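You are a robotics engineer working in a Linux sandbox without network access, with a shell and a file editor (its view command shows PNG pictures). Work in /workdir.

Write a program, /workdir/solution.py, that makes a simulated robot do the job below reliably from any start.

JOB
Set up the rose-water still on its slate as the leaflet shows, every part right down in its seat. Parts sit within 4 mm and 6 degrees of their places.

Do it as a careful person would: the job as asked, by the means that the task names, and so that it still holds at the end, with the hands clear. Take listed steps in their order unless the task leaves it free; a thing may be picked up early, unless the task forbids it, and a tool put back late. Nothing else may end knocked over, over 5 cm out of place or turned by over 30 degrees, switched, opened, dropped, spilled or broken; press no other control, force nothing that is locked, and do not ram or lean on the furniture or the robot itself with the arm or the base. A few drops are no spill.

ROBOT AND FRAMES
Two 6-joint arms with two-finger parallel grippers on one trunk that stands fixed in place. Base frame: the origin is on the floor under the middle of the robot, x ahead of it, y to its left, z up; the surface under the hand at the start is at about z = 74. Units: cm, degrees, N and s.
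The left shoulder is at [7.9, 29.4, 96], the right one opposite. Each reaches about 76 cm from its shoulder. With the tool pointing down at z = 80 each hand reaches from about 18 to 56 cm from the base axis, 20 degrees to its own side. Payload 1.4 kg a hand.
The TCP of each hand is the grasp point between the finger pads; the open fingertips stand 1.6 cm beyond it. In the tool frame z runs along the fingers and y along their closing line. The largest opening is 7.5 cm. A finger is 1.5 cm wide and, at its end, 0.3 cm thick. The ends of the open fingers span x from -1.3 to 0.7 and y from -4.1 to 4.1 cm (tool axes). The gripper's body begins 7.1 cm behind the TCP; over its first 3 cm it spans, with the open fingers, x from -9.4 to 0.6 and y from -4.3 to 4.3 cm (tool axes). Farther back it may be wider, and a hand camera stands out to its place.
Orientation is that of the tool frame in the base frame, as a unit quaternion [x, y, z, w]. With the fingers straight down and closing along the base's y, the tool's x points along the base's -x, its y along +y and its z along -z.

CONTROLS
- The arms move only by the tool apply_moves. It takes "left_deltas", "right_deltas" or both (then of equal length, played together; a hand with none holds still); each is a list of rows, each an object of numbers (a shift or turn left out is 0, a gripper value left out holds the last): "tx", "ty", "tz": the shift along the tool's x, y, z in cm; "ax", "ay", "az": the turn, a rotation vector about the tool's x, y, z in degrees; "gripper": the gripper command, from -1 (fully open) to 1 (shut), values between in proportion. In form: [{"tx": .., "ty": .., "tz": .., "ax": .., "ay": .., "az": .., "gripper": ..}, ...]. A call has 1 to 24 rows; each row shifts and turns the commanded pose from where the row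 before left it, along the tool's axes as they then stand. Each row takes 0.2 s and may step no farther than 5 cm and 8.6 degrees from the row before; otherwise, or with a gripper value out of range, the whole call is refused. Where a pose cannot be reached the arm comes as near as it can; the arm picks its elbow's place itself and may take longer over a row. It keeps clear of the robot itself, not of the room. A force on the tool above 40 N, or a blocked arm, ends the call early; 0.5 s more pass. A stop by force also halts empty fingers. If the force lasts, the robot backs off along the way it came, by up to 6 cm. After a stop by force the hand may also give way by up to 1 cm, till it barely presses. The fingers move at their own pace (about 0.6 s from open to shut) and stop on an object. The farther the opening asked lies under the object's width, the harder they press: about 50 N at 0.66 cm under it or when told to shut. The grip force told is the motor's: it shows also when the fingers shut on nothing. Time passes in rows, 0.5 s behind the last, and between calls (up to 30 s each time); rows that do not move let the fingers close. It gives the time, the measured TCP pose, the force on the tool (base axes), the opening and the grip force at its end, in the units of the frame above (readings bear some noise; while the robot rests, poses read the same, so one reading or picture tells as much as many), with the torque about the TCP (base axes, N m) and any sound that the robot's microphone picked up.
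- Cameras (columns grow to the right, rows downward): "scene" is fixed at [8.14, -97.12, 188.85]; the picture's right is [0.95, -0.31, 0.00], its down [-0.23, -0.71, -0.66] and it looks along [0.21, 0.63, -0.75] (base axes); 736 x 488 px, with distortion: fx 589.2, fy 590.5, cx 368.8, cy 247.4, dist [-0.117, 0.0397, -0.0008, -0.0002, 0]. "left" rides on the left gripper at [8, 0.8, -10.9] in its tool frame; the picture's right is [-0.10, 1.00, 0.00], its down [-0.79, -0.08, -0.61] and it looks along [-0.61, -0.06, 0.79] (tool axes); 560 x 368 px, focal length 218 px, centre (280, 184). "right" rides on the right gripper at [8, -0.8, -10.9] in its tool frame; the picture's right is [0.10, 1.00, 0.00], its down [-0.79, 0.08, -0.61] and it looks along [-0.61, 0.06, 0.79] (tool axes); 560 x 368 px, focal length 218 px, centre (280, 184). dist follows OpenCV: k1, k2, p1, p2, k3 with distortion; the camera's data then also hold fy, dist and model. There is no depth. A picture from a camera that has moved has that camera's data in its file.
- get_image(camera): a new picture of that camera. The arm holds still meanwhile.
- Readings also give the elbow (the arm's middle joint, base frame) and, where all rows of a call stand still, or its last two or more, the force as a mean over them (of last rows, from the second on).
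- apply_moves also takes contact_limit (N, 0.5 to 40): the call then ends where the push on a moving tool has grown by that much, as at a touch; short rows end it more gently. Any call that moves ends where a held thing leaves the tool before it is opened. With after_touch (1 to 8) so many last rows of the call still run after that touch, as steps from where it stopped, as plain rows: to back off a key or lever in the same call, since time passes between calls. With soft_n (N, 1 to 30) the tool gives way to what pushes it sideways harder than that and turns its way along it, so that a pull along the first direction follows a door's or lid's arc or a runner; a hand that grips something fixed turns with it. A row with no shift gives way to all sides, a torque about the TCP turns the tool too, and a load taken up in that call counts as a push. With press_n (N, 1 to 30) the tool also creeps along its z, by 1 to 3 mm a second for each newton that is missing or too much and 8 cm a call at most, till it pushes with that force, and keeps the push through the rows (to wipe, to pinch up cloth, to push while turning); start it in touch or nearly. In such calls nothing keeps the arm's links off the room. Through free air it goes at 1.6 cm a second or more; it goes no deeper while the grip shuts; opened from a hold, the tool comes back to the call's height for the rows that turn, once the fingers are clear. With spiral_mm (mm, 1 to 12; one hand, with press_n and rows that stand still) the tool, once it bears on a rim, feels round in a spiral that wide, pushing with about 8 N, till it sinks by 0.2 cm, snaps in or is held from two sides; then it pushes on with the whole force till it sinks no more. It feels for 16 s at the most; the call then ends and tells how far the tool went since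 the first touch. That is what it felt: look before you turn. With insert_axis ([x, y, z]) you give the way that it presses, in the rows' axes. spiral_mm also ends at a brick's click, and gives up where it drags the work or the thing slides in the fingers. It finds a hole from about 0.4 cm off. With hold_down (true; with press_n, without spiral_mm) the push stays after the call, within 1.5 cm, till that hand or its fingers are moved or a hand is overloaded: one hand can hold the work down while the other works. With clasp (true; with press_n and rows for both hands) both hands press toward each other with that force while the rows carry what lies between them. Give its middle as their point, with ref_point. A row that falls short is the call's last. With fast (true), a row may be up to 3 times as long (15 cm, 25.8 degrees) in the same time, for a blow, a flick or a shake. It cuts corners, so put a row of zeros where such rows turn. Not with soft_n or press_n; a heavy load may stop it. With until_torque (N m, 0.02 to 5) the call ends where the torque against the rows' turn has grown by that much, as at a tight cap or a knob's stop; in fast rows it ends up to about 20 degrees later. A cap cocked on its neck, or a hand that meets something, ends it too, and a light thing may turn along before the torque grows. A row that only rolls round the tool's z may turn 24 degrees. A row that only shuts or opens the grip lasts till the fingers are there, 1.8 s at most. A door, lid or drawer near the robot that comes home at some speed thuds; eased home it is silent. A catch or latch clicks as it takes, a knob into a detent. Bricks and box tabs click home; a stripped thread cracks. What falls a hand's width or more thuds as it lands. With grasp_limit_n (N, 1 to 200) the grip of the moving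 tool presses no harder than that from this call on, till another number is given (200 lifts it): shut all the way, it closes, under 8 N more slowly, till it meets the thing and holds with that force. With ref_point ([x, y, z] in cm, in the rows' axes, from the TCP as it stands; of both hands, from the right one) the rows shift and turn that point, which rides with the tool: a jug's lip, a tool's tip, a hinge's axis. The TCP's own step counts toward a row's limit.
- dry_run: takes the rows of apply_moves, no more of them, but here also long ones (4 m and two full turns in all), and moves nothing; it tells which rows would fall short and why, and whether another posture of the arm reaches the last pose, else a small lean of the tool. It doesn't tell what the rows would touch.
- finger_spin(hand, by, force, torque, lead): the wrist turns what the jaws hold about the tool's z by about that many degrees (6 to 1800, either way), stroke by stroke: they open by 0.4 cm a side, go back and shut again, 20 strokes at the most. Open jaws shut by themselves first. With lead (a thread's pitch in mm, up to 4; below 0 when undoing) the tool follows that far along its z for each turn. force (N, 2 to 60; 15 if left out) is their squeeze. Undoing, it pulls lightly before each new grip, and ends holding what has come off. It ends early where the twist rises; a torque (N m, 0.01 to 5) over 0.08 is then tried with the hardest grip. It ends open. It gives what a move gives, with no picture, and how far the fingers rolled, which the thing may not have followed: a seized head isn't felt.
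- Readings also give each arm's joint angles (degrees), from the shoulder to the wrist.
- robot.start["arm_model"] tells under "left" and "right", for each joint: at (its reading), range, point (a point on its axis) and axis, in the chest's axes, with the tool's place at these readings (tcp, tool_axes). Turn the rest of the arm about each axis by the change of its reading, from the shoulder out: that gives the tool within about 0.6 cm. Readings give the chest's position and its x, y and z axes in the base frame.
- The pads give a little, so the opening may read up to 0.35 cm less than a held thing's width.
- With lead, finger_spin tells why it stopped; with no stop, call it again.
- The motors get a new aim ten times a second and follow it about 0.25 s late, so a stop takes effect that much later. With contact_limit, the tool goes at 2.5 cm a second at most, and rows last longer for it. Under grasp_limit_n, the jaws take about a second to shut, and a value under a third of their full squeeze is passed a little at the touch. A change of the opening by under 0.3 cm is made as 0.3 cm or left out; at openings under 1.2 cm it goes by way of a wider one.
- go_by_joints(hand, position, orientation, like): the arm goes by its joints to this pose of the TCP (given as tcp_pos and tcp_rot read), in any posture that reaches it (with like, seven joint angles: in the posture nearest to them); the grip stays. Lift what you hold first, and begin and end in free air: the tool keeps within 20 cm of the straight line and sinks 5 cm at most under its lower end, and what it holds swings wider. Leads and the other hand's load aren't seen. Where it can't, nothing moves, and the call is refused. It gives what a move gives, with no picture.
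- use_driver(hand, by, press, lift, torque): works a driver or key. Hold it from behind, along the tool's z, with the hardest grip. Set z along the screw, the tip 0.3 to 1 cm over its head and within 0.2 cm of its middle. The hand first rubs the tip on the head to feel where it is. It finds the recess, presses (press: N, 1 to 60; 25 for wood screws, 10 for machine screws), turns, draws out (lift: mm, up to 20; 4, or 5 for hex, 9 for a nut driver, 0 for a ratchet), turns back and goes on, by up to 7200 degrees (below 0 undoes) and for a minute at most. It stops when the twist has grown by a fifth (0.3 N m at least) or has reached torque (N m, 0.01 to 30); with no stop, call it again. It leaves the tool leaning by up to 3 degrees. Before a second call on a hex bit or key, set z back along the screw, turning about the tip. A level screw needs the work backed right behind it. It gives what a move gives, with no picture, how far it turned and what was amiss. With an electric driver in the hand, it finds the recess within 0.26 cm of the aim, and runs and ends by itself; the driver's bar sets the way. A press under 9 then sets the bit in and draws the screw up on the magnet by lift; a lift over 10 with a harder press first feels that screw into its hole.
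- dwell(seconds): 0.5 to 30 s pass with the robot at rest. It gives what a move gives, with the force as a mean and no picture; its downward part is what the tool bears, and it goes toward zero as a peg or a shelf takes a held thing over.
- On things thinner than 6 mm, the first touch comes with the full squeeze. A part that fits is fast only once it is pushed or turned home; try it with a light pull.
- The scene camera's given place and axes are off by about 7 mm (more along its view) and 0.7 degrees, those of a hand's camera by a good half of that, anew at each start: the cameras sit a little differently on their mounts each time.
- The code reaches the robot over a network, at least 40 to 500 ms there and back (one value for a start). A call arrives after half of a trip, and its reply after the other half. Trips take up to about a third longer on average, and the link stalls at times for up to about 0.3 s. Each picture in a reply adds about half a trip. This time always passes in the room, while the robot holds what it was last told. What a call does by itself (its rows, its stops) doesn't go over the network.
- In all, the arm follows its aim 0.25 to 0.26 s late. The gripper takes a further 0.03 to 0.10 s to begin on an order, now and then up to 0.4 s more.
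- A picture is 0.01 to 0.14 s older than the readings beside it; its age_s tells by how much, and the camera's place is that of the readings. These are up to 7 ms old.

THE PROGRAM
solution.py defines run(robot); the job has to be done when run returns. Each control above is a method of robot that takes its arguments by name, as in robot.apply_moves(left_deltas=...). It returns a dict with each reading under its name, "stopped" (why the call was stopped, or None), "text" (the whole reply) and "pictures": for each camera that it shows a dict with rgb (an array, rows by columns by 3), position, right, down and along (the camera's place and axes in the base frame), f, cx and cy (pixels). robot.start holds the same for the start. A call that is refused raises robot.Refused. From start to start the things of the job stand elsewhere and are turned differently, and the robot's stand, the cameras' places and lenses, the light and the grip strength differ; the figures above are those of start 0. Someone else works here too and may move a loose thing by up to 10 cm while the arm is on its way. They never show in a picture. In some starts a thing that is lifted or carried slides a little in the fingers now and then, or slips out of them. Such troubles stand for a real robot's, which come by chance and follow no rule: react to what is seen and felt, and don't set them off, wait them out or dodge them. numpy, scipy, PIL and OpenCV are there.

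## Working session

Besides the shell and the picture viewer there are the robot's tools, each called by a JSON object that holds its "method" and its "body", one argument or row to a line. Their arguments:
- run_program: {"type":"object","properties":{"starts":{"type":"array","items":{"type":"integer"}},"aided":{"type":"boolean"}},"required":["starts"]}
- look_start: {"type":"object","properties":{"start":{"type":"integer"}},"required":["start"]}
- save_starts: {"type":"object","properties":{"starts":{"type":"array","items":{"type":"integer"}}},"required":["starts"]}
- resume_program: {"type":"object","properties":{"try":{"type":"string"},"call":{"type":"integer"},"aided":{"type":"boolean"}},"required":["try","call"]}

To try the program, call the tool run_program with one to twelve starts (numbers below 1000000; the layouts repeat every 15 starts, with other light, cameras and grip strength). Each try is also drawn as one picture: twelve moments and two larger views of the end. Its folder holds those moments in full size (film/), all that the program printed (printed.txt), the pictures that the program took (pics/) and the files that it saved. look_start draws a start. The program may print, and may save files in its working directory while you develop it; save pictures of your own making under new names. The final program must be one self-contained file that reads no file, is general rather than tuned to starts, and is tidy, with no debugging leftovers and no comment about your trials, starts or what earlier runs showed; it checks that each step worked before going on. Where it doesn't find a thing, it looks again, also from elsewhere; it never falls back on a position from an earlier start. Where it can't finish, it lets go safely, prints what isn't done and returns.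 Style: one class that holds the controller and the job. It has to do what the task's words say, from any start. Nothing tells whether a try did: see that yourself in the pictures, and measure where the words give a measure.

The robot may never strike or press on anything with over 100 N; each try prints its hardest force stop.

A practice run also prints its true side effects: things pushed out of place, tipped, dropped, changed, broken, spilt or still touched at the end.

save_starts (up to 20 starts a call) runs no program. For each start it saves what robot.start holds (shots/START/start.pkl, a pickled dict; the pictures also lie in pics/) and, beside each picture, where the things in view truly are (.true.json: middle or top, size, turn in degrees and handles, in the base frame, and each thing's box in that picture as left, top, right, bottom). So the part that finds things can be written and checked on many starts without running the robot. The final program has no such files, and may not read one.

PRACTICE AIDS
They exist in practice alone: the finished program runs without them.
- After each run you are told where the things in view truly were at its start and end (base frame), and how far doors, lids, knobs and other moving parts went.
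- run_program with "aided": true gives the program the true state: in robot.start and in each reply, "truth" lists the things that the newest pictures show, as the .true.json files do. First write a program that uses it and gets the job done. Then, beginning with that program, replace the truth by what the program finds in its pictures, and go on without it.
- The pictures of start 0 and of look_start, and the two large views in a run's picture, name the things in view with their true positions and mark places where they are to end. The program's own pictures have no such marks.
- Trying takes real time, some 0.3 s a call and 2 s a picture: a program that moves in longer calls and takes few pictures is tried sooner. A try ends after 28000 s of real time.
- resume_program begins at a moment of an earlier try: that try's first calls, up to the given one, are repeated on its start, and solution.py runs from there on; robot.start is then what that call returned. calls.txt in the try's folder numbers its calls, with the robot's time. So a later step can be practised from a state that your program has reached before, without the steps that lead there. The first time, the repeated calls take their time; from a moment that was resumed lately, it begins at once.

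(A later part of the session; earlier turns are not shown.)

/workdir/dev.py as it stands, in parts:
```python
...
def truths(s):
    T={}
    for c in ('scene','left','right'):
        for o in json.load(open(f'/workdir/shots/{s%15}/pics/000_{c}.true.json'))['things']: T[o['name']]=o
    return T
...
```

```bash
cd /workdir && cat src/g_see.py src/i_plan.py src/j_move.py src/z_run.py
```

```text
    # ------------------------------------------------------------------------------------------------- seeing

    def shoot(self, arm):
        """A new view from a hand's camera."""
        picture = self.robot.get_image(camera=arm.name)['pictures'][arm.name]
        q = backward(arm, self.camera_reading(picture) @ inv(arm.mount))
        arm.q = arm.q if np.isnan(q).any() else q
        rgb = np.asarray(picture['rgb'])
        return Record(arm=arm, q={a.name: a.q for a in self.arms}, width={a.name: a.width for a in self.arms},
                      f=picture['f'], middle=np.array([picture['cx'], picture['cy']]) - 0.5, rgb=rgb,
                      size=np.array(rgb.shape[1::-1]), tones=tones(rgb), maps={}, paints=None, support={})

    def stage(self, view):
        """All that the view's camera may see: the pose of each from the camera, and its twists for the state."""
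        hands = {arm.name: self.hand_link(arm, view.q[arm.name]) for arm in self.arms}
        view.T, A_camera = self.linked(hands[view.arm.name], view.arm.mount, slice(view.arm.at.stop - 6, view.arm.at.stop))
        links = {}
        for name, (T, A) in hands.items():
            for side, body in self.fingers.items():
                links[name, side] = body, T @ pose(Y * side * view.width[name] / 2), A
            links[name, 0] = self.palm, T, A
        for name, thing in self.things.items():
            if thing.T is not None:
                parent = hands[thing.holder.name] if thing.holder else self.parent_link(None)
                links[name] = thing.body, *self.linked(parent, thing.T, thing.at)
        return {key: Record(key=key, body=body, T=inv(view.T) @ T, A=adjoint(inv(T)) @ (A - A_camera))
                for key, (body, T, A) in links.items()}

    def hidden(self, view, items, points, own=None):
        """Which points, given from the camera, are out of the picture or behind something."""
        out = ~in_frame(view, points)
        other = self.other(view.arm)
        balls = self.balls(other, view.q[other.name], view.width[other.name])[FINGER_BALLS:]
        centres, far = carry(inv(view.T), balls[:, :3]), norm(points, axis=1, keepdims=True)
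        along = np.clip(points @ centres.T / far, 0, far)
        out |= ((centres ** 2).sum(1) - 2 * along * (points @ centres.T / far) + along ** 2 < balls[:, 3] ** 2).any(1)
        for item in items.values():
            centre = carry(item.T, [item.body.centre])[0]
            along = np.clip(points @ centre / far[:, 0], 0, far[:, 0])
            live = np.flatnonzero(~out & (norm(points * along[:, None] / far - centre, axis=1) < item.body.radius + 0.2))
            if len(live):
                back = inv(item.T)
                out[live] = blocked(item.body, back[:3, 3], carry(back, points[live]))
        return out

    def show_edges(self, view, items):
        """Gives each item the edge points that it shows in the view; returns the items that show enough."""
        drawn = []
        for item in items.values():
            centre = carry(item.T, [item.body.centre])[0]
            aside = angle(centre, Z) - np.degrees(np.arcsin(min(item.body.radius / norm(centre), 1)))
            if item.body is not self.palm and aside < 57:
                edges = outline(item.body, inv(item.T)[:3, 3])
                item.edges = edges[np.arange(len(edges)) * 0.618 % 1 < 32 / norm(centre)]
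                drawn.append(item)
        out = self.hidden(view, items, np.vstack([carry(item.T, item.edges[:, :3]) for item in drawn]))
        for item, gone in zip(drawn, np.split(out, np.cumsum([len(item.edges) for item in drawn]))):
            item.edges = item.edges[~gone]
        return [item for item in drawn if len(item.edges) >= 12]

    def line_up(self, view):
        """Moves the state roughly onto the picture wherever it is too unsure for matching edge by edge."""
        kept = self.P
        shown = self.show_edges(view, self.stage(view))
        groups = {}
        for item in shown:
            thing = self.things.get(item.key)
            loose = thing and (thing.holder or thing.name in view.doubted)
            groups.setdefault(item.key if loose else item.key[0] if thing is None else 'table', []).append(item)
        for key in sorted(groups, key=lambda key: (key != view.arm.name, key != 'table')):
            now = self.stage(view)
            lead = now[max(groups[key], key=lambda item: len(item.edges)).key]
            offsets = [inv(lead.T) @ now[item.key].T for item in groups[key]]
            edges = np.vstack([np.c_[carry(T, item.edges[:, :3]), item.edges[:, 3:] @ T[:3, :3].T]
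                               for T, item in zip(offsets, groups[key])])
            covariance = lead.A @ self.P @ lead.A.T
            J = pixel_slopes(view, lead.T, edges[:, :3], edge_normals(view, lead.T, edges)[1])
            if ((J @ covariance) * J).sum(1).mean() > 1 and len(edges) >= 30:
                found = match_edges([(view, lead.T, edges)], covariance * 1.5, self.rng)
                self.learn(lead.A, found, sigmas(0.01, 0.03))
        self.P = kept

    def absorb(self, view, doubted=()):
        """Updates the state from a view's edges, and notes how well each thing in it is borne out."""
        for arm in self.arms:
            T = forward(arm, view.q[arm.name])[0]
            travel = untwist(inv(arm.seen_at) @ T)
            memory = np.exp(-norm(travel[:3]) / 25 - norm(travel[3:]))
            at = np.arange(len(self.x))[arm.at][WANDER]
            self.x[at] *= memory
            self.P[at] *= memory
            self.P[:, at] *= memory
            self.P[np.ix_(at, at)] += (1 - memory ** 2) * ARM_ERRORS[3]
            arm.seen_at = T
        prior, view.doubted = self.x.copy(), doubted
        self.line_up(view)
        shown = self.show_edges(view, self.stage(view))
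        for item in shown:
            item.pixels, item.normals = edge_normals(view, item.T, item.edges)
            item.offsets, item.weights = edge_peaks(view.tones, item.pixels, item.normals)
            item.share, item.slack = crowding(item.pixels), np.zeros(6)
        for blur in (1.5, 1.5, 1.2, 1, 0.8, 0.8, 0.7, 0.7):
            now, info, pull = self.stage(view), np.zeros_like(self.P), np.zeros_like(self.x)
            for item in shown:
                item.T, item.A = now[item.key].T, now[item.key].A
                self.weigh_edges(view, item, blur)
                info += item.A.T @ item.info @ item.A
                pull += item.A.T @ item.pull
            P = np.linalg.solve(np.eye(len(self.x)) + self.P @ info, self.P)
            step = prior + P @ (pull + info @ (self.x - prior)) - self.x
            self.x = self.x + step
            for item in shown:
                item.slack = item.play @ (item.pull - item.info @ item.A @ step)
        self.P = (P + P.T) / 2
        self.settle_state()
        view.support = {item.key: Record(share=item.support, length=item.share.sum()) for item in shown}
        return view

    @staticmethod
    def weigh_edges(view, item, blur):
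        """What an item's edges say about its pose from the camera, allowing for faults of its model."""
        T = item.T @ twist(item.slack)
        shift = ((project(view, carry(T, item.edges[:, :3])) - item.pixels) * item.normals).sum(1)
        near = item.weights * np.exp(-0.5 * ((item.offsets - shift[:, None]) / blur) ** 2)
        total = near.sum(1)
        error = (near * item.offsets).sum(1) / np.maximum(total, 1e-9) - shift
        weight = item.share * total / (total + 0.15)
        item.support = weight.sum() / item.share.sum()
        weight *= 0.6 * np.clip((item.support - 0.25) / 0.15, 0, 1)
        J = pixel_slopes(view, T, item.edges[:, :3], item.normals)
        info = J.T @ (J * weight[:, None])
        middle = item.edges[:, :3].mean(0)
        ray, size = inv(T)[:3, 3] - middle, 0.5 + norm(item.edges[:, :3].std(0))
        play = sigmas(0.015 + 0.0012 * norm(ray), 2 / size)
        play[:3, :3] += np.outer(ray, ray) * ((0.025 + 0.0008 * norm(ray)) / size) ** 2
        item.play = adjoint(pose(middle)) @ play @ adjoint(pose(middle)).T
        soften = inv(np.eye(6) + info @ item.play)
        item.info, item.pull = soften @ info, soften @ (J.T @ (weight * error) + info @ item.slack)

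    def look(self, arm, *doubted):
        return self.absorb(self.shoot(arm), [thing.name for thing in doubted])

    # ----------------------------------------------------------------------------------------------- planning

    def balls(self, arm, q, width, held=None):
        """The balls of an arm in the base frame, for one posture or many; those of a held thing come last."""
        T, joints, _ = self.posture(arm, q)
        sets = [hand_balls(arm.side, width)]
        if held is not None:
            points = held.body.cloud[spread(held.body.cloud, 1.1)]
            sets.append(np.c_[carry(held.T, points), np.tile([0.15, 0.6], (len(points), 1))])
        sets = [np.concatenate([carry(T, b[:, :3]), np.broadcast_to(b[:, 3:], q.shape[:-1] + (len(b), 2))], -1)
                for b in sets]
        return np.concatenate([sets[0], link_balls(joints)] + sets[1:], -2)

    def world(self, *without):
        """The poses of the things that stand free, but for those named."""
        return {name: t.T for name, t in self.things.items() if t.T is not None and not t.holder and name not in without}

    def free_space(self, points, world, others=None):
        """How far points are from the table, the robot's beam, the things of a world and some other balls."""
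        flat = points.reshape(-1, 3)
        d = np.minimum(np.where(flat[:, 0] > 25, flat[:, 2] - TABLE, box_distance(flat, [25, -99, 0], [200, 99, TABLE])),
                       box_distance(flat, [-30, -45, 0], [15, 45, 91]))
        low, high = flat.min(0), flat.max(0)
        for name, T in world.items():
            body = self.things[name].body
            if box_distance(carry(T, [body.centre])[0], low, high) < body.radius + 9:
                local = carry(inv(T), flat)
                bound = box_distance(local, body.low, body.high)
                near = bound < np.minimum(d, 8)
                bound[near] = body.distance(local[near])
                d = np.minimum(d, bound)
        if others is not None:
            near = box_distance(flat, others[:, :3].min(0), others[:, :3].max(0)) < 14
            d[near] = np.minimum(d[near], ball_distance(flat[near], others))
        return d.reshape(points.shape[:-1])

    def gaps(self, arm, q, width, world, held=None, others=None):
        """For postures q the gap round each ball of the arm, and the balls."""
        balls = self.balls(arm, q, width, held)
        gaps = self.free_space(balls[..., :3], world, others) - balls[..., 3]
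        for link in (ARM_BALLS - 3, ARM_BALLS - 2, ARM_BALLS - 1):
            own = norm(balls[..., :3] - balls[..., link, None, :3], axis=-1) - balls[..., 3] - 4
            own[..., HAND_BALLS:ARM_BALLS] = np.inf
            gaps = np.minimum(gaps, own)
        return gaps, balls

    def other_balls(self, arm):
        other = self.other(arm)
        return self.balls(other, other.q, other.width, other.held)[np.r_[0:FINGER_BALLS:5, FINGER_BALLS:ARM_BALLS]]

    def tightness(self, arm, T, width, world):
        """The cost of putting the hand at the poses T with these openings; inf where it can't go."""
        q = self.joints_for(arm, T)
        cost = np.where(np.isfinite(strain(q)), 0.0, np.inf)
        for w in np.unique(width):
            some = np.isfinite(cost) & (width == w)
            if some.any():
                gaps, balls = self.gaps(arm, q[some], w, world)
                worst = (gaps / balls[..., 4]).min(-1)
                cost[some] = np.where(worst > 0.2, 5 * np.maximum(1 - worst, 0) ** 2 + np.maximum(1 - worst / 3, 0), np.inf)
        return cost

    def reach_costs(self, arm, name, T, rise):
        """The cost of each grip on a part at T for the arm's joints alone, there and so much higher."""
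        grips = self.things[name].grips
        hands = T @ grips.T
        cost = np.full(hands.shape[:2], np.inf)
        some = (hands[..., 2, 2] < 0.3) & ((hands[..., :2, 2] * (hands[..., :2, 3] - arm.root[:2])).sum(-1) > -15)
        cost[some] = sum(strain(self.joints_for(arm, pose(h * Z) @ hands[some])) for h in (0, rise)) / 2
        return cost + ((angle(hands[..., :3, 2], -Z) - 38) / 45) ** 2 + grips.cost / 2

    def grip_costs(self, arm, name, T, rise, world, wanted=True):
        """The full cost of each grip on a part at T, and the way by which the open hand comes and goes."""
        grips = self.things[name].grips
        cost = np.where(wanted, self.reach_costs(arm, name, T, rise), np.inf)
        ways = np.zeros(cost.shape + (3,))
        width = np.broadcast_to(opening(grips.gap), cost.shape)
        hands, without, within = T @ grips.T, {k: v for k, v in world.items() if k != name}, {**world, name: T}
        for lift, things in ((0, within), (rise / 2, without), (rise, without)):
            some = np.isfinite(cost)
            cost[some] += self.tightness(arm, pose(lift * Z) @ hands[some], width[some], things) * (0.3 if lift else 1)
        some = np.isfinite(cost)
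        options = np.array([unit(up * Z - back * hands[some][:, :3, 2]) for up, back in ((0, 1), (1, 1.001), (1, 0))])
        tight = np.array([np.max([self.tightness(arm, pose(far * way) @ hands[some], width[some], within) * share
                                  for far, share in ((1, 1), (2.5, 1), (APPROACH, 2))], axis=0) for way in options])
        cost[some] += tight.min(0) / 2
        ways[some] = options[tight.argmin(0), np.arange(some.sum())]
        return cost, ways

    def fold(self, name, cost):
        """The least of the costs of grips that are alike by the part's symmetry."""
        return cost.reshape(STEPS[name].turns or SPINS, -1, cost.shape[1]).min(0)

    def transfer(self, name, source, target, world, arms=None):
        """The best way to carry a part in one grip between two places, each a pose and the rise needed there."""
        best, copies = None, STEPS[name].turns or SPINS
        for arm in arms or self.arms:
            usable = np.isfinite(sum(self.fold(name, self.reach_costs(arm, name, *end)) for end in (source, target)))
            ends = []
            for end in (source, target):
                ends.append(self.grip_costs(arm, name, *end, world, np.tile(usable, (copies, 1))))
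                usable = usable & np.isfinite(self.fold(name, ends[-1][0]))
            total = sum(self.fold(name, cost) for cost, _ in ends)
            if total.min() < (best.cost if best else np.inf):
                turn_, kind = np.unravel_index(total.argmin(), total.shape)
                like = np.arange(turn_, SPINS, len(total))
                take, give = (like[cost[like, kind].argmin()] for cost, _ in ends)
                grips = self.things[name].grips
                best = Record(arm=arm, cost=total.min(), grip=grips.T[take, kind], gap=grips.gap[kind],
                              way=ends[0][1][take, kind], rise=source[1], target=target[0], clear=target[1],
                              spin=spin((give - take) * 360 / SPINS), exit=ends[1][1][give, kind])
        return best

    def route(self, arm, goal):
        """Postures, one for each row, that take the arm to the goal clear of everything; None if there are none."""
        world, others = self.world(), self.other_balls(arm)
        nodes = [arm.q, goal]
        for T in self.posture(arm, np.array(nodes))[0]:
            inward = unit((arm.root - T[:3, 3]) * [1, 1, 0])
            shifts = grid([0, 4, 9, 16, 26], [0, 7, 15, 25])[1:] @ [Z, inward]
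            nodes += list(self.joints_for(arm, pose(np.vstack([shifts, -7 * T[:3, 2], -14 * T[:3, 2]])) @ T))
            nodes += list(self.joints_for(arm, np.array([
                pose(arm.root + turn(Z, a) @ [r, 0, z], tool_turn(a, angle(T[:3, 2], -Z)))
                for a in (-35, 0, 35) for r, z in ((27, 2), (36, 16))])))
        nodes = np.array([q for i, q in enumerate(nodes) if i < 2 or np.isfinite(strain(q))])
        gaps, balls = self.gaps(arm, nodes, arm.width, world, arm.held, others)
        room = gaps.min(1)
        keep = (room > 1) | (np.arange(len(nodes)) < 2)
        nodes, marks = nodes[keep], balls[keep][:, [0, HAND_BALLS - 3, HAND_BALLS], :3]
        lengths = norm(marks[:, None] - marks, axis=-1).max(-1) + 0.1 * abs(nodes[:, None] - nodes).max(-1)
        costs, tried = lengths * 1.4 + 3, {}
        for attempt in range(150):
            if attempt == 45:
                costs = np.array([[c if (i, j) in tried else 4 * c for j, c in enumerate(row)] for i, row in enumerate(costs)])
            before = dijkstra(np.where(np.isfinite(costs), costs, 0), indices=0, return_predecessors=True)[1]
            chain = [1]
            while chain[0] > 0:
                chain.insert(0, before[chain[0]])
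            if chain[0] < 0:
                return None
            legs = list(zip(chain, chain[1:]))
            if all(leg in tried for leg in legs):
                return self.pace(arm, *map(np.concatenate, zip(*[tried[leg] for leg in legs])))
            for i, j in set(legs) - set(tried):
                t = np.linspace(0, 1, int(lengths[i, j] / 1.2) + 3)
                path = nodes[i] + t[:, None] * (nodes[j] - nodes[i])
                gaps, balls = self.gaps(arm, path, arm.width, world, arm.held, others)
                gap, least = gaps.min(1), np.ones(len(t))
                for end, away in ((0, t), (1, 1 - t)):
                    if end in (i, j):
                        least = np.minimum(least, room[end] - 0.15 + 0.06 * away * lengths[i, j])
                low = (balls[..., 2] - balls[..., 3]).min(1) < TABLE + 14
                toll = 1 + 12 * np.maximum(1 - gap / 4, 0) ** 2 + 0.6 * low
                costs[i, j] = lengths[i, j] * toll.mean() + 3 if (gap >= least).all() else np.inf
                tried[i, j] = path, gap
        return None

    def pace(self, arm, path, gap):
        """Spaces postures along a path for rows: slow where room is short and toward both ends."""
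        T = forward(arm, path)[0]
        shift = norm(np.diff(T[:, :3, 3], axis=0), axis=1)
        swing = np.degrees(Rotation.from_matrix((inv(T[:-1]) @ T[1:])[:, :3, :3]).magnitude())
        run = np.cumsum(np.maximum(shift, swing * 0.55))
        speed = np.clip(np.minimum(0.8 * gap[1:], 0.9 + 0.35 * np.minimum(run, run[-1] - run)), 0.8, 3.2)
        rows = np.r_[0, np.cumsum(np.diff(run, prepend=0) / speed + 1e-6)]
        at = np.linspace(0, rows[-1], int(rows[-1]) + 2)[1:]
        return np.array([np.interp(at, rows, q) for q in path.T]).T

    def viewpoints(self, arm, target, elevations, world, others, across=None):
        """Postures from which the camera has a free look at a point, best first; best across the given direction."""
        heading, elevation, far, aside = grid(np.arange(-120, 121, 12), elevations, [21, 26, 32, 40], [-25, 0, 25]).T
        R = tool_turn(heading + aside, 90 - elevation - 15)
        rays = tool_turn(heading, 90 - elevation)[..., 2]
        eyes = target - far[:, None] * rays
        q = self.joints_for(arm, pose(eyes - R @ arm.mount[:3, 3], R))
        cost = strain(q) + far / 12 + abs(aside) / 100 + abs(elevation - elevations[0]) / 40
        if across is not None:
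            cost += 3 * (unit(rays[:, :2]) @ unit(across[:2])) ** 2
        some = np.argsort(cost)[:min(np.isfinite(cost).sum(), 260)]
        q, cost = q[some], cost[some]
        room = self.gaps(arm, q, 0.5, world, others=others)[0].min(1)
        line = target + np.linspace(0.14, 1, 14)[:, None] * (eyes[some, None] - target)
        beside = {name: T for name, T in world.items() if norm(T[:2, 3] - target[:2]) > 2}
        sight = self.free_space(line, beside, others).min(1)
        cost += np.where(room > 2.5, np.maximum(5 - room, 0) / 2, np.inf) + 1.2 * np.maximum(2 - sight, 0)
        return q[np.argsort(cost)[:np.isfinite(cost).sum()]]

    # ------------------------------------------------------------------------------------------------- moving

    def send(self, arm, rows, **options):
        reply = self.read(self.robot.apply_moves(**{arm.name + '_deltas': rows}, **options))
        if reply['stopped']:
            arm.aim = arm.q - arm.sag
        return reply

    def follow(self, arm, path, free=True):
        """Takes the arm through postures. Each joint is aimed ahead by what its friction and sag keep it behind."""
        aims, lag = [arm.aim], arm.q - arm.aim
        for move, q in zip(np.diff(np.vstack([arm.q, path]), axis=0), path):
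            lag = lag + (arm.sag - np.sign(move) * STICTION - lag) * np.minimum(abs(move) / 0.1, 1)
            T = forward(arm, np.array([aims[-1], q - lag]))[0]
            size = untwist(inv(T[0]) @ T[1])
            count = int(max(norm(size[:3]) / 4.5, np.degrees(norm(size[3:])) / 8)) + 1
            aims += list(np.linspace(aims[-1], q - lag, count + 1)[1:])
        T = forward(arm, np.array(aims))[0]
        steps = [untwist(move) for move in inv(T[:-1]) @ T[1:]]
        rows = [dict(zip(('tx', 'ty', 'tz', 'ax', 'ay', 'az'), np.r_[s[:3], np.degrees(s[3:])].tolist())) for s in steps]
        for first in range(0, len(rows), 24):
            arm.aim = aims[min(first + 24, len(rows))]
            stopped = self.send(arm, rows[first:first + 24])['stopped']
            if stopped:
                raise Setback(f'the {arm.name} arm was stopped: {stopped}')
        if free:
            arm.sag = np.clip(arm.sag + arm.q - path[-1], -4, 4)

    def glide(self, arm, T, speed=0.7, free=True):
        """Takes the hand straight to the pose T, by so many cm a row."""
        start = self.hand(arm)
        move = untwist(inv(start) @ T)
        count = int(max(norm(move[:3]), 14 * norm(move[3:])) / speed) + 2
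        shares = 1 - (1 - np.arange(1, count + 1) / count) ** 1.3
        path = self.joints_for(arm, np.array([start @ twist(move * share) for share in shares]))
        if not (abs(path - (LOWEST + HIGHEST) / 2) < (HIGHEST - LOWEST) / 2 + 3).all():
            raise Setback(f'the {arm.name} hand can\'t reach there')
        self.follow(arm, path, free)

    def travel(self, arm, goal):
        path = self.route(arm, goal)
        if path is None:
            raise Setback(f'no clear way for the {arm.name} arm')
        self.follow(arm, path)

    def open_to(self, arm, width):
        if abs(arm.width - width) > 0.3:
            self.send(arm, [{'gripper': float(1 - width / 3.75)}])

    def around_root(self, arm, heading, far, height, pitch, aim=None):
        """The posture with the hand so far out toward a heading, which counts outward from straight ahead."""
        p = arm.root + turn(Z, arm.side * heading) @ [far, 0, height - arm.root[2]]
        return self.joints_for(arm, pose(p, tool_turn(arm.side * (heading if aim is None else aim), pitch)))

    def park(self, arm):
        self.travel(arm, self.around_root(arm, 25, 26, 101, 15))


def run(robot):
    StillBuilder(robot).work()
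```

```bash
cd /workdir && cat dev.py devrun.py vw.py solution.py t13.py t8.py; cat shots/0/*scene*.true.json 2>/dev/null | head -c 1500; ls shots/0 shots/0/*
```

```text
"dev helpers: replay, truth, overlays"
from still import *
import pickle,json,vw,time,sys,glob
np.set_printoptions(precision=2,suppress=True,linewidth=200)
def truth_pose(o,body=None):
    return pose([*o['centre'][:2],o['foot_top_z'][0]],turn(Z,o['yaw']))
def truths(s):
    T={}
    for c in ('scene','left','right'):
        for o in json.load(open(f'/workdir/shots/{s%15}/pics/000_{c}.true.json'))['things']: T[o['name']]=o
    return T
def overlay(J,view,scale=2,only=None,crop=None,gamma=.8):
    im=((view.rgb[...,::-1]/255.)**gamma*255).astype(np.uint8); o=np.zeros(2)
    shown=J.show_edges(view,J.stage(view))
    if crop is not None:
        c,span=crop; c=carry(inv(view.T),[c])[0]; u=project(view,c); h=span*view.f/c[2]/2; scale=scale/(2*h); o=u-h
        im=cv2.warpAffine(im,np.array([[scale,0,-o[0]*scale],[0,scale,-o[1]*scale]]),(int(round(2*h*scale)),)*2,flags=cv2.INTER_CUBIC)
    else:
        im=cv2.warpAffine(im,np.array([[scale,0,0],[0,scale,0]],float),(int(560*scale),int(368*scale)),flags=cv2.INTER_CUBIC)
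    for it in shown:
        if only is not None and it.key not in only: continue
        for u in (project(view,carry(it.T,it.edges[:,:3]))-o)*scale:
            if abs(u).max()<4000: cv2.circle(im,(int(u[0]*16),int(u[1]*16)),13,(255,255,0),-1,cv2.LINE_AA,4)
    return np.ascontiguousarray(im[::-1,::-1])
def short(k): return k.split()[-1][:4] if isinstance(k,str) and 'rest' not in k else k[:4] if isinstance(k,str) else k[0][0]+'+-'[k[1]<0]
def sup(view): return ' '.join('%s %.2f/%d'%(short(k),s.share,s.length) for k,s in view.support.items())
"dev wrapper: logs looks and calls"
from dev import *
import os
class Dev(StillBuilder):
    def __init__(s,robot):
        s.nshot=0; s.t=0; s.calls=[]; s.truth={}; super().__init__(robot); os.makedirs('snap',exist_ok=True)
    def read(s,reply):
        s.t=reply.get('time_s',0); s.last=reply; return super().read(reply)
    def state(s):
        return dict(x=s.x.copy(),P=s.P.copy(),seated=list(s.seated),things={n:(t.T,t.holder and t.holder.name) for n,t in s.things.items()},
          arms={a.name:{k:v for k,v in vars(a).items() if k!='held'} for a in s.arms})
    def restore(s,d):
        s.x=d['x'].copy(); s.P=d['P'].astype(float); s.seated=list(d['seated']); A={a.name:a for a in s.arms}
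        for a in s.arms: vars(a).update(d['arms'][a.name]); a.held=None
        for n,(T,h) in d['things'].items():
            t=s.things[n]; t.T=T; t.holder=A.get(h)
            if h: A[h].held=t
    def shoot(s,arm):
        g=s.robot.get_image; box=[]
        class Spy:
            def get_image(_,**k): box.append(g(**k)); return box[0]
        r=s.robot; s.robot=Spy()
        try: v=super().shoot(arm)
        finally: s.robot=r
        for o in box[0].get('truth',[]): s.truth[o['name']]=o
        s.nshot+=1; v.n=s.nshot
        d={k:x for k,x in vars(v).items() if k not in('arm','tones','maps','rgb')}; d['arm']=arm.name
        pickle.dump(dict(view=d,state=s.state(),truth=box[0].get('truth'),t=s.t,jpg=cv2.imencode('.png',v.rgb)[1]),open('snap/%03d.pkl'%v.n,'wb'))
        return v
    def load(s,run,n,restore=True):
        d=pickle.load(open('%s/snap/%03d.pkl'%(run,n),'rb'))
        if restore: s.restore(d['state'])
        v=Record(**d['view']); v.arm=s.arms[v.arm=='right']; v.rgb=cv2.imdecode(d['jpg'],1); v.tones=tones(v.rgb); v.maps={}; v.truth=d['truth']; return v
class Null:
    def __init__(s,start=0): s.start=pickle.load(open(f'/workdir/shots/{start}/start.pkl','rb'))
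def offline(start=0,cls=Dev):
    J=cls.__new__(cls); J.nshot=0; J.t=0; J.calls=[]; J.truth={}; StillBuilder.__init__(J,Null(start)); return J
from kin import *
import pickle
def virt(c,target,span,n=360,interp=cv2.INTER_CUBIC):
    "upright virtual view centred on target; span in cm at the target's distance"
    p=np.array(c['position']); a=np.array(target)-p; D=np.linalg.norm(a); a/=D
    r=unit(np.cross(a,[0,0,1])); d=np.cross(a,r)
    u,v=np.meshgrid(*[(np.arange(n)-n/2+.5)*span/n]*2)
    m=proj(c,p+D*a+u[...,None]*r+v[...,None]*d).reshape(n,n,2).astype(np.float32)
    im=cv2.remap(np.ascontiguousarray(c['rgb'][...,::-1]),m[...,0],m[...,1],interp)
    return im,dict(position=p,right=r,down=d,along=a,f=D*n/span,cx=n/2-.5,cy=n/2-.5)
def sheet(ims,cols,path='v/a.png'):
    ims=list(ims)
    while len(ims)%cols: ims.append(ims[0]*0)
    cv2.imwrite(path,np.vstack([np.hstack(ims[i:i+cols]) for i in range(0,len(ims),cols)]))
def label(im,t): 
    im=np.ascontiguousarray(im); cv2.putText(im,t,(3,13),0,.45,(0,0,0),3); cv2.putText(im,t,(3,13),0,.45,(255,255,255),1); return im
import sys; sys.path.insert(0,'/workdir')
from devrun import *
SURVEY=[(-5,25,101,5,None),(-45,30,102,12,None),(-28,38,102,24,None),(-22,36,98,26,35),(2,42,100,18,None),(30,39,97,28,-38),(22,28,102,12,None)]
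def run(robot):
    J=Dev(robot)
    for arm in J.arms:
        J.shoot(arm); J.open_to(arm,.4)
    J.park(J.arms[1])
    for arm in J.arms:
        for p in SURVEY:
            q=J.around_root(arm,*p); t=time.time(); path=J.route(arm,q); t=time.time()-t
            J.follow(arm,path); J.shoot(arm)
from devrun import *
RUNS=sorted(glob.glob('runs/00[89]_*'))
S={}
for run in RUNS:
    s=int(run.split('start')[1]); J=offline(s%15); V=[J.load(run,n,n==1) for n in range(1,17)]
    TT={o['name']:o for v in V for o in v.truth}
    for n,o in TT.items():
        if o['tilt']<3: J.put(J.things[n],truth_pose(o),sigmas([.05,.05,.02],[.1,.1,.5]))
    for v in V: J.absorb(v)
    print(run,len(TT),' '.join('%.2f'%np.average([x.share for x in v.support.values()],weights=[x.length for x in v.support.values()]) for v in V))
    pickle.dump((J.state(),TT),open(run+'/cal.pkl','wb'))
    for v in V:
        items=J.stage(v); P=carry(inv(v.T),grid(np.arange(32,85,2.),np.arange(-62,63,2.),[74.])); ok=~J.hidden(v,items,P)
        c=sample(v.rgb.astype(np.float32),project(v,P[ok])); t=np.median(c,0)
        f=lambda c:np.log((np.maximum(c,0)+8)/(t+8))
        S.setdefault('table',[]).append(f(c))
        for k,it in items.items():
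            if not isinstance(k,str): continue
            P=carry(it.T,it.body.skin[:,:3]); N=it.body.skin[:,3:]@it.T[:3,:3].T
            ok=((N*unit(P)).sum(1)<-.3); ok[ok]=~J.hidden(v,items,P[ok]) if ok.any() else False
            for p in set(it.body.paint):
                o=ok&(it.body.paint==p)
                if o.any(): S.setdefault(p,[]).append(f(sample(v.rgb.astype(np.float32),project(v,P[o])))[::max(1,o.sum()//60)])
S={k:np.vstack(v) for k,v in S.items()}; pickle.dump(S,open('colours.pkl','wb'))
ims=[]
for k,f in S.items():
    F=np.c_[f[:,1],f[:,0]-f[:,1],f[:,2]-f[:,1]]; print(k,len(F),np.percentile(F,[10,50,90],axis=0).T.round(2).tolist())
    h1=np.histogram2d(F[:,2],F[:,1],170,[[-1,.7],[-.4,1.3]])[0]; h2=np.histogram2d(F[:,0],F[:,1],170,[[-2.6,.8],[-.4,1.3]])[0]
    im=np.vstack([h1[::-1],h2[::-1]]); im=cv2.applyColorMap((255*np.log1p(im)/np.log1p(im.max())).astype(np.uint8),cv2.COLORMAP_INFERNO); im[:,40]=80; im[70]=80; im[210]=80; im[:,0]=255
    ims.append(vw.label(im,k))
vw.sheet(ims,9)
from dev import *
L=pickle.load(open('runs/005_start0/log.pkl','rb'))
class R:
    start=pickle.load(open('shots/0/start.pkl','rb'))
    def get_image(s,camera): return dict(pictures={camera:s.pic})
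r=R(); J=StillBuilder(r); TT=truths(0); TT[DRILLED]=dict(centre=[66.5,-30.25,75.7],yaw=-90,foot_top_z=[74])
for n,o in TT.items(): J.put(J.things[n],truth_pose(o),sigmas([.15,.15,.02],[.1,.1,1]))
ims=[]
for a in J.arms:
    r.pic=r.start['pictures'][a.name]; t=time.time(); v=J.look(a); print(a.name,'%.2f'%(time.time()-t),sup(v)); ims.append(overlay(J,v,1.4))
for e in L:
    if e['cam']=='scene': continue
    J.read(e['read']); r.pic=e['pic']; a=J.arms[e['cam']=='right']; C0=(J.posture(a,a.q)[0])
    t=time.time(); v=J.look(a); d=untwist(inv(C0)@J.hand(a)); print(e['tag'][-12:],'%.2f'%(time.time()-t),'%.2f %.2f'%(norm(d[:3]),np.degrees(norm(d[3:]))),sup(v)[:130])
ims.append(overlay(J,v,1.4))
for a in J.arms: x=J.x[a.at].reshape(5,6).copy(); x[:2]=np.degrees(x[:2]); x[2:,3:]=np.degrees(x[2:,3:]); print(x)
for n,o in TT.items(): print(short(n),(J.things[n].T[:3,3]-truth_pose(o)[:3,3]),end=' ')
vw.sheet(ims,2)
shots/0/start.pkl

shots/0:
pics
start.pkl

shots/0/pics:
000_left.json
000_left.png
000_left.true.json
000_right.json
000_right.png
000_right.true.json
000_scene.json
000_scene.png
000_scene.true.json
```

View /workdir/start0/pics/000_scene.png

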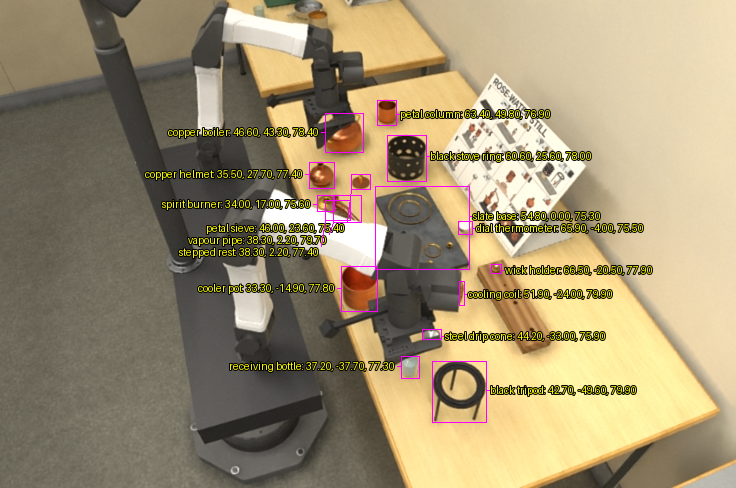

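```bash
cd /workdir && python3 - <<'E'
from dev import *
for o in truths(0).values(): print({k:v for k,v in o.items() if k not in('box',)})
E
cat t12.py; ls runs; ls runs/009_start3
```

```text
{'name': 'spirit burner', 'centre': [34.0, 17.0, 75.6], 'size': [5.4, 5.4, 3.2], 'yaw': -85.0, 'tilt': 0, 'foot_top_z': [74.0, 77.2]}
{'name': 'wick holder', 'centre': [66.5, -20.5, 77.9], 'size': [2.2, 2.2, 2.9], 'yaw': -90.0, 'tilt': 0, 'foot_top_z': [76.4, 79.3]}
{'name': 'black stove ring', 'centre': [60.6, 25.6, 78.0], 'size': [11.0, 11.0, 8.0], 'yaw': 0.0, 'tilt': 0, 'foot_top_z': [74.0, 82.0]}
{'name': 'copper boiler', 'centre': [46.6, 43.3, 78.4], 'size': [16.6, 12.1, 8.8], 'yaw': -141.0, 'tilt': 0, 'foot_top_z': [74.0, 82.8]}
{'name': 'petal sieve', 'centre': [46.0, 23.6, 75.4], 'size': [5.2, 5.2, 2.8], 'yaw': 92.0, 'tilt': 0, 'foot_top_z': [74.0, 76.8]}
{'name': 'petal column', 'centre': [63.4, 49.8, 76.9], 'size': [6.1, 6.1, 5.8], 'yaw': 87.0, 'tilt': 0, 'foot_top_z': [74.0, 79.8]}
{'name': 'copper helmet', 'centre': [35.5, 27.7, 77.4], 'size': [7.2, 7.2, 6.8], 'yaw': -86.0, 'tilt': 0, 'foot_top_z': [74.0, 80.8]}
{'name': 'receiving bottle', 'centre': [37.2, -37.7, 77.3], 'size': [3.8, 3.8, 6.6], 'yaw': 175.0, 'tilt': 0, 'foot_top_z': [74.0, 80.6]}
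{'name': 'steel drip cone', 'centre': [44.2, -33.0, 75.9], 'size': [4.0, 4.0, 3.8], 'yaw': 127.0, 'tilt': 0, 'foot_top_z': [74.0, 77.8]}
{'name': 'black tripod', 'centre': [42.7, -49.6, 79.9], 'size': [10.4, 10.4, 11.8], 'yaw': -137.0, 'tilt': 0, 'foot_top_z': [74.0, 85.8]}
{'name': 'cooler pot', 'centre': [33.3, -14.9, 77.8], 'size': [8.4, 8.4, 7.6], 'yaw': -178.0, 'tilt': 0, 'foot_top_z': [74.0, 81.6]}
{'name': 'cooling coil', 'centre': [51.9, -24.0, 79.9], 'size': [7.4, 7.4, 11.8], 'yaw': -92.0, 'tilt': 0, 'foot_top_z': [74.0, 85.8]}
{'name': 'vapour pipe', 'centre': [38.3, 2.2, 79.7], 'size': [17.9, 1.9, 10.1], 'yaw': -65.0, 'tilt': 0, 'foot_top_z': [74.6, 84.8]}
{'name': 'dial thermometer', 'centre': [65.9, -4.0, 75.5], 'size': [3.5, 3.5, 3.1], 'yaw': -69.0, 'tilt': 0, 'foot_top_z': [74.0, 77.1]}
{'name': 'stepped rest', 'centre': [38.3, 2.2, 77.4], 'size': [20.4, 4.8, 6.8], 'yaw': -65.0, 'tilt': 0, 'foot_top_z': [74.0, 80.8]}
{'name': 'slate base', 'centre': [54.8, 0.0, 75.3], 'size': [30.0, 15.0, 2.6], 'yaw': -90.0, 'tilt': 0, 'foot_top_z': [74.0, 76.6]}
from devrun import *
J=offline(0); ims=[]
for n in range(3,17):
    v=J.load(sys.argv[1],n); ims.append(vw.label(cv2.resize(v.rgb[::-1,::-1,::-1],(420,276),interpolation=cv2.INTER_AREA),str(n)))
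vw.sheet(ims,4)
002_start3
003_start0
004_start0
005_start0
006_start0
007_start0
008_start2
008_start5
009_start11
009_start13
009_start19
009_start27
009_start3
009_start8
cal.pkl
calls.txt
film
film.png
pics
printed.txt
snap
solution.py
```

```bash
cd /workdir && python3 t12.py runs/009_start8
```

```text
(no output)
```

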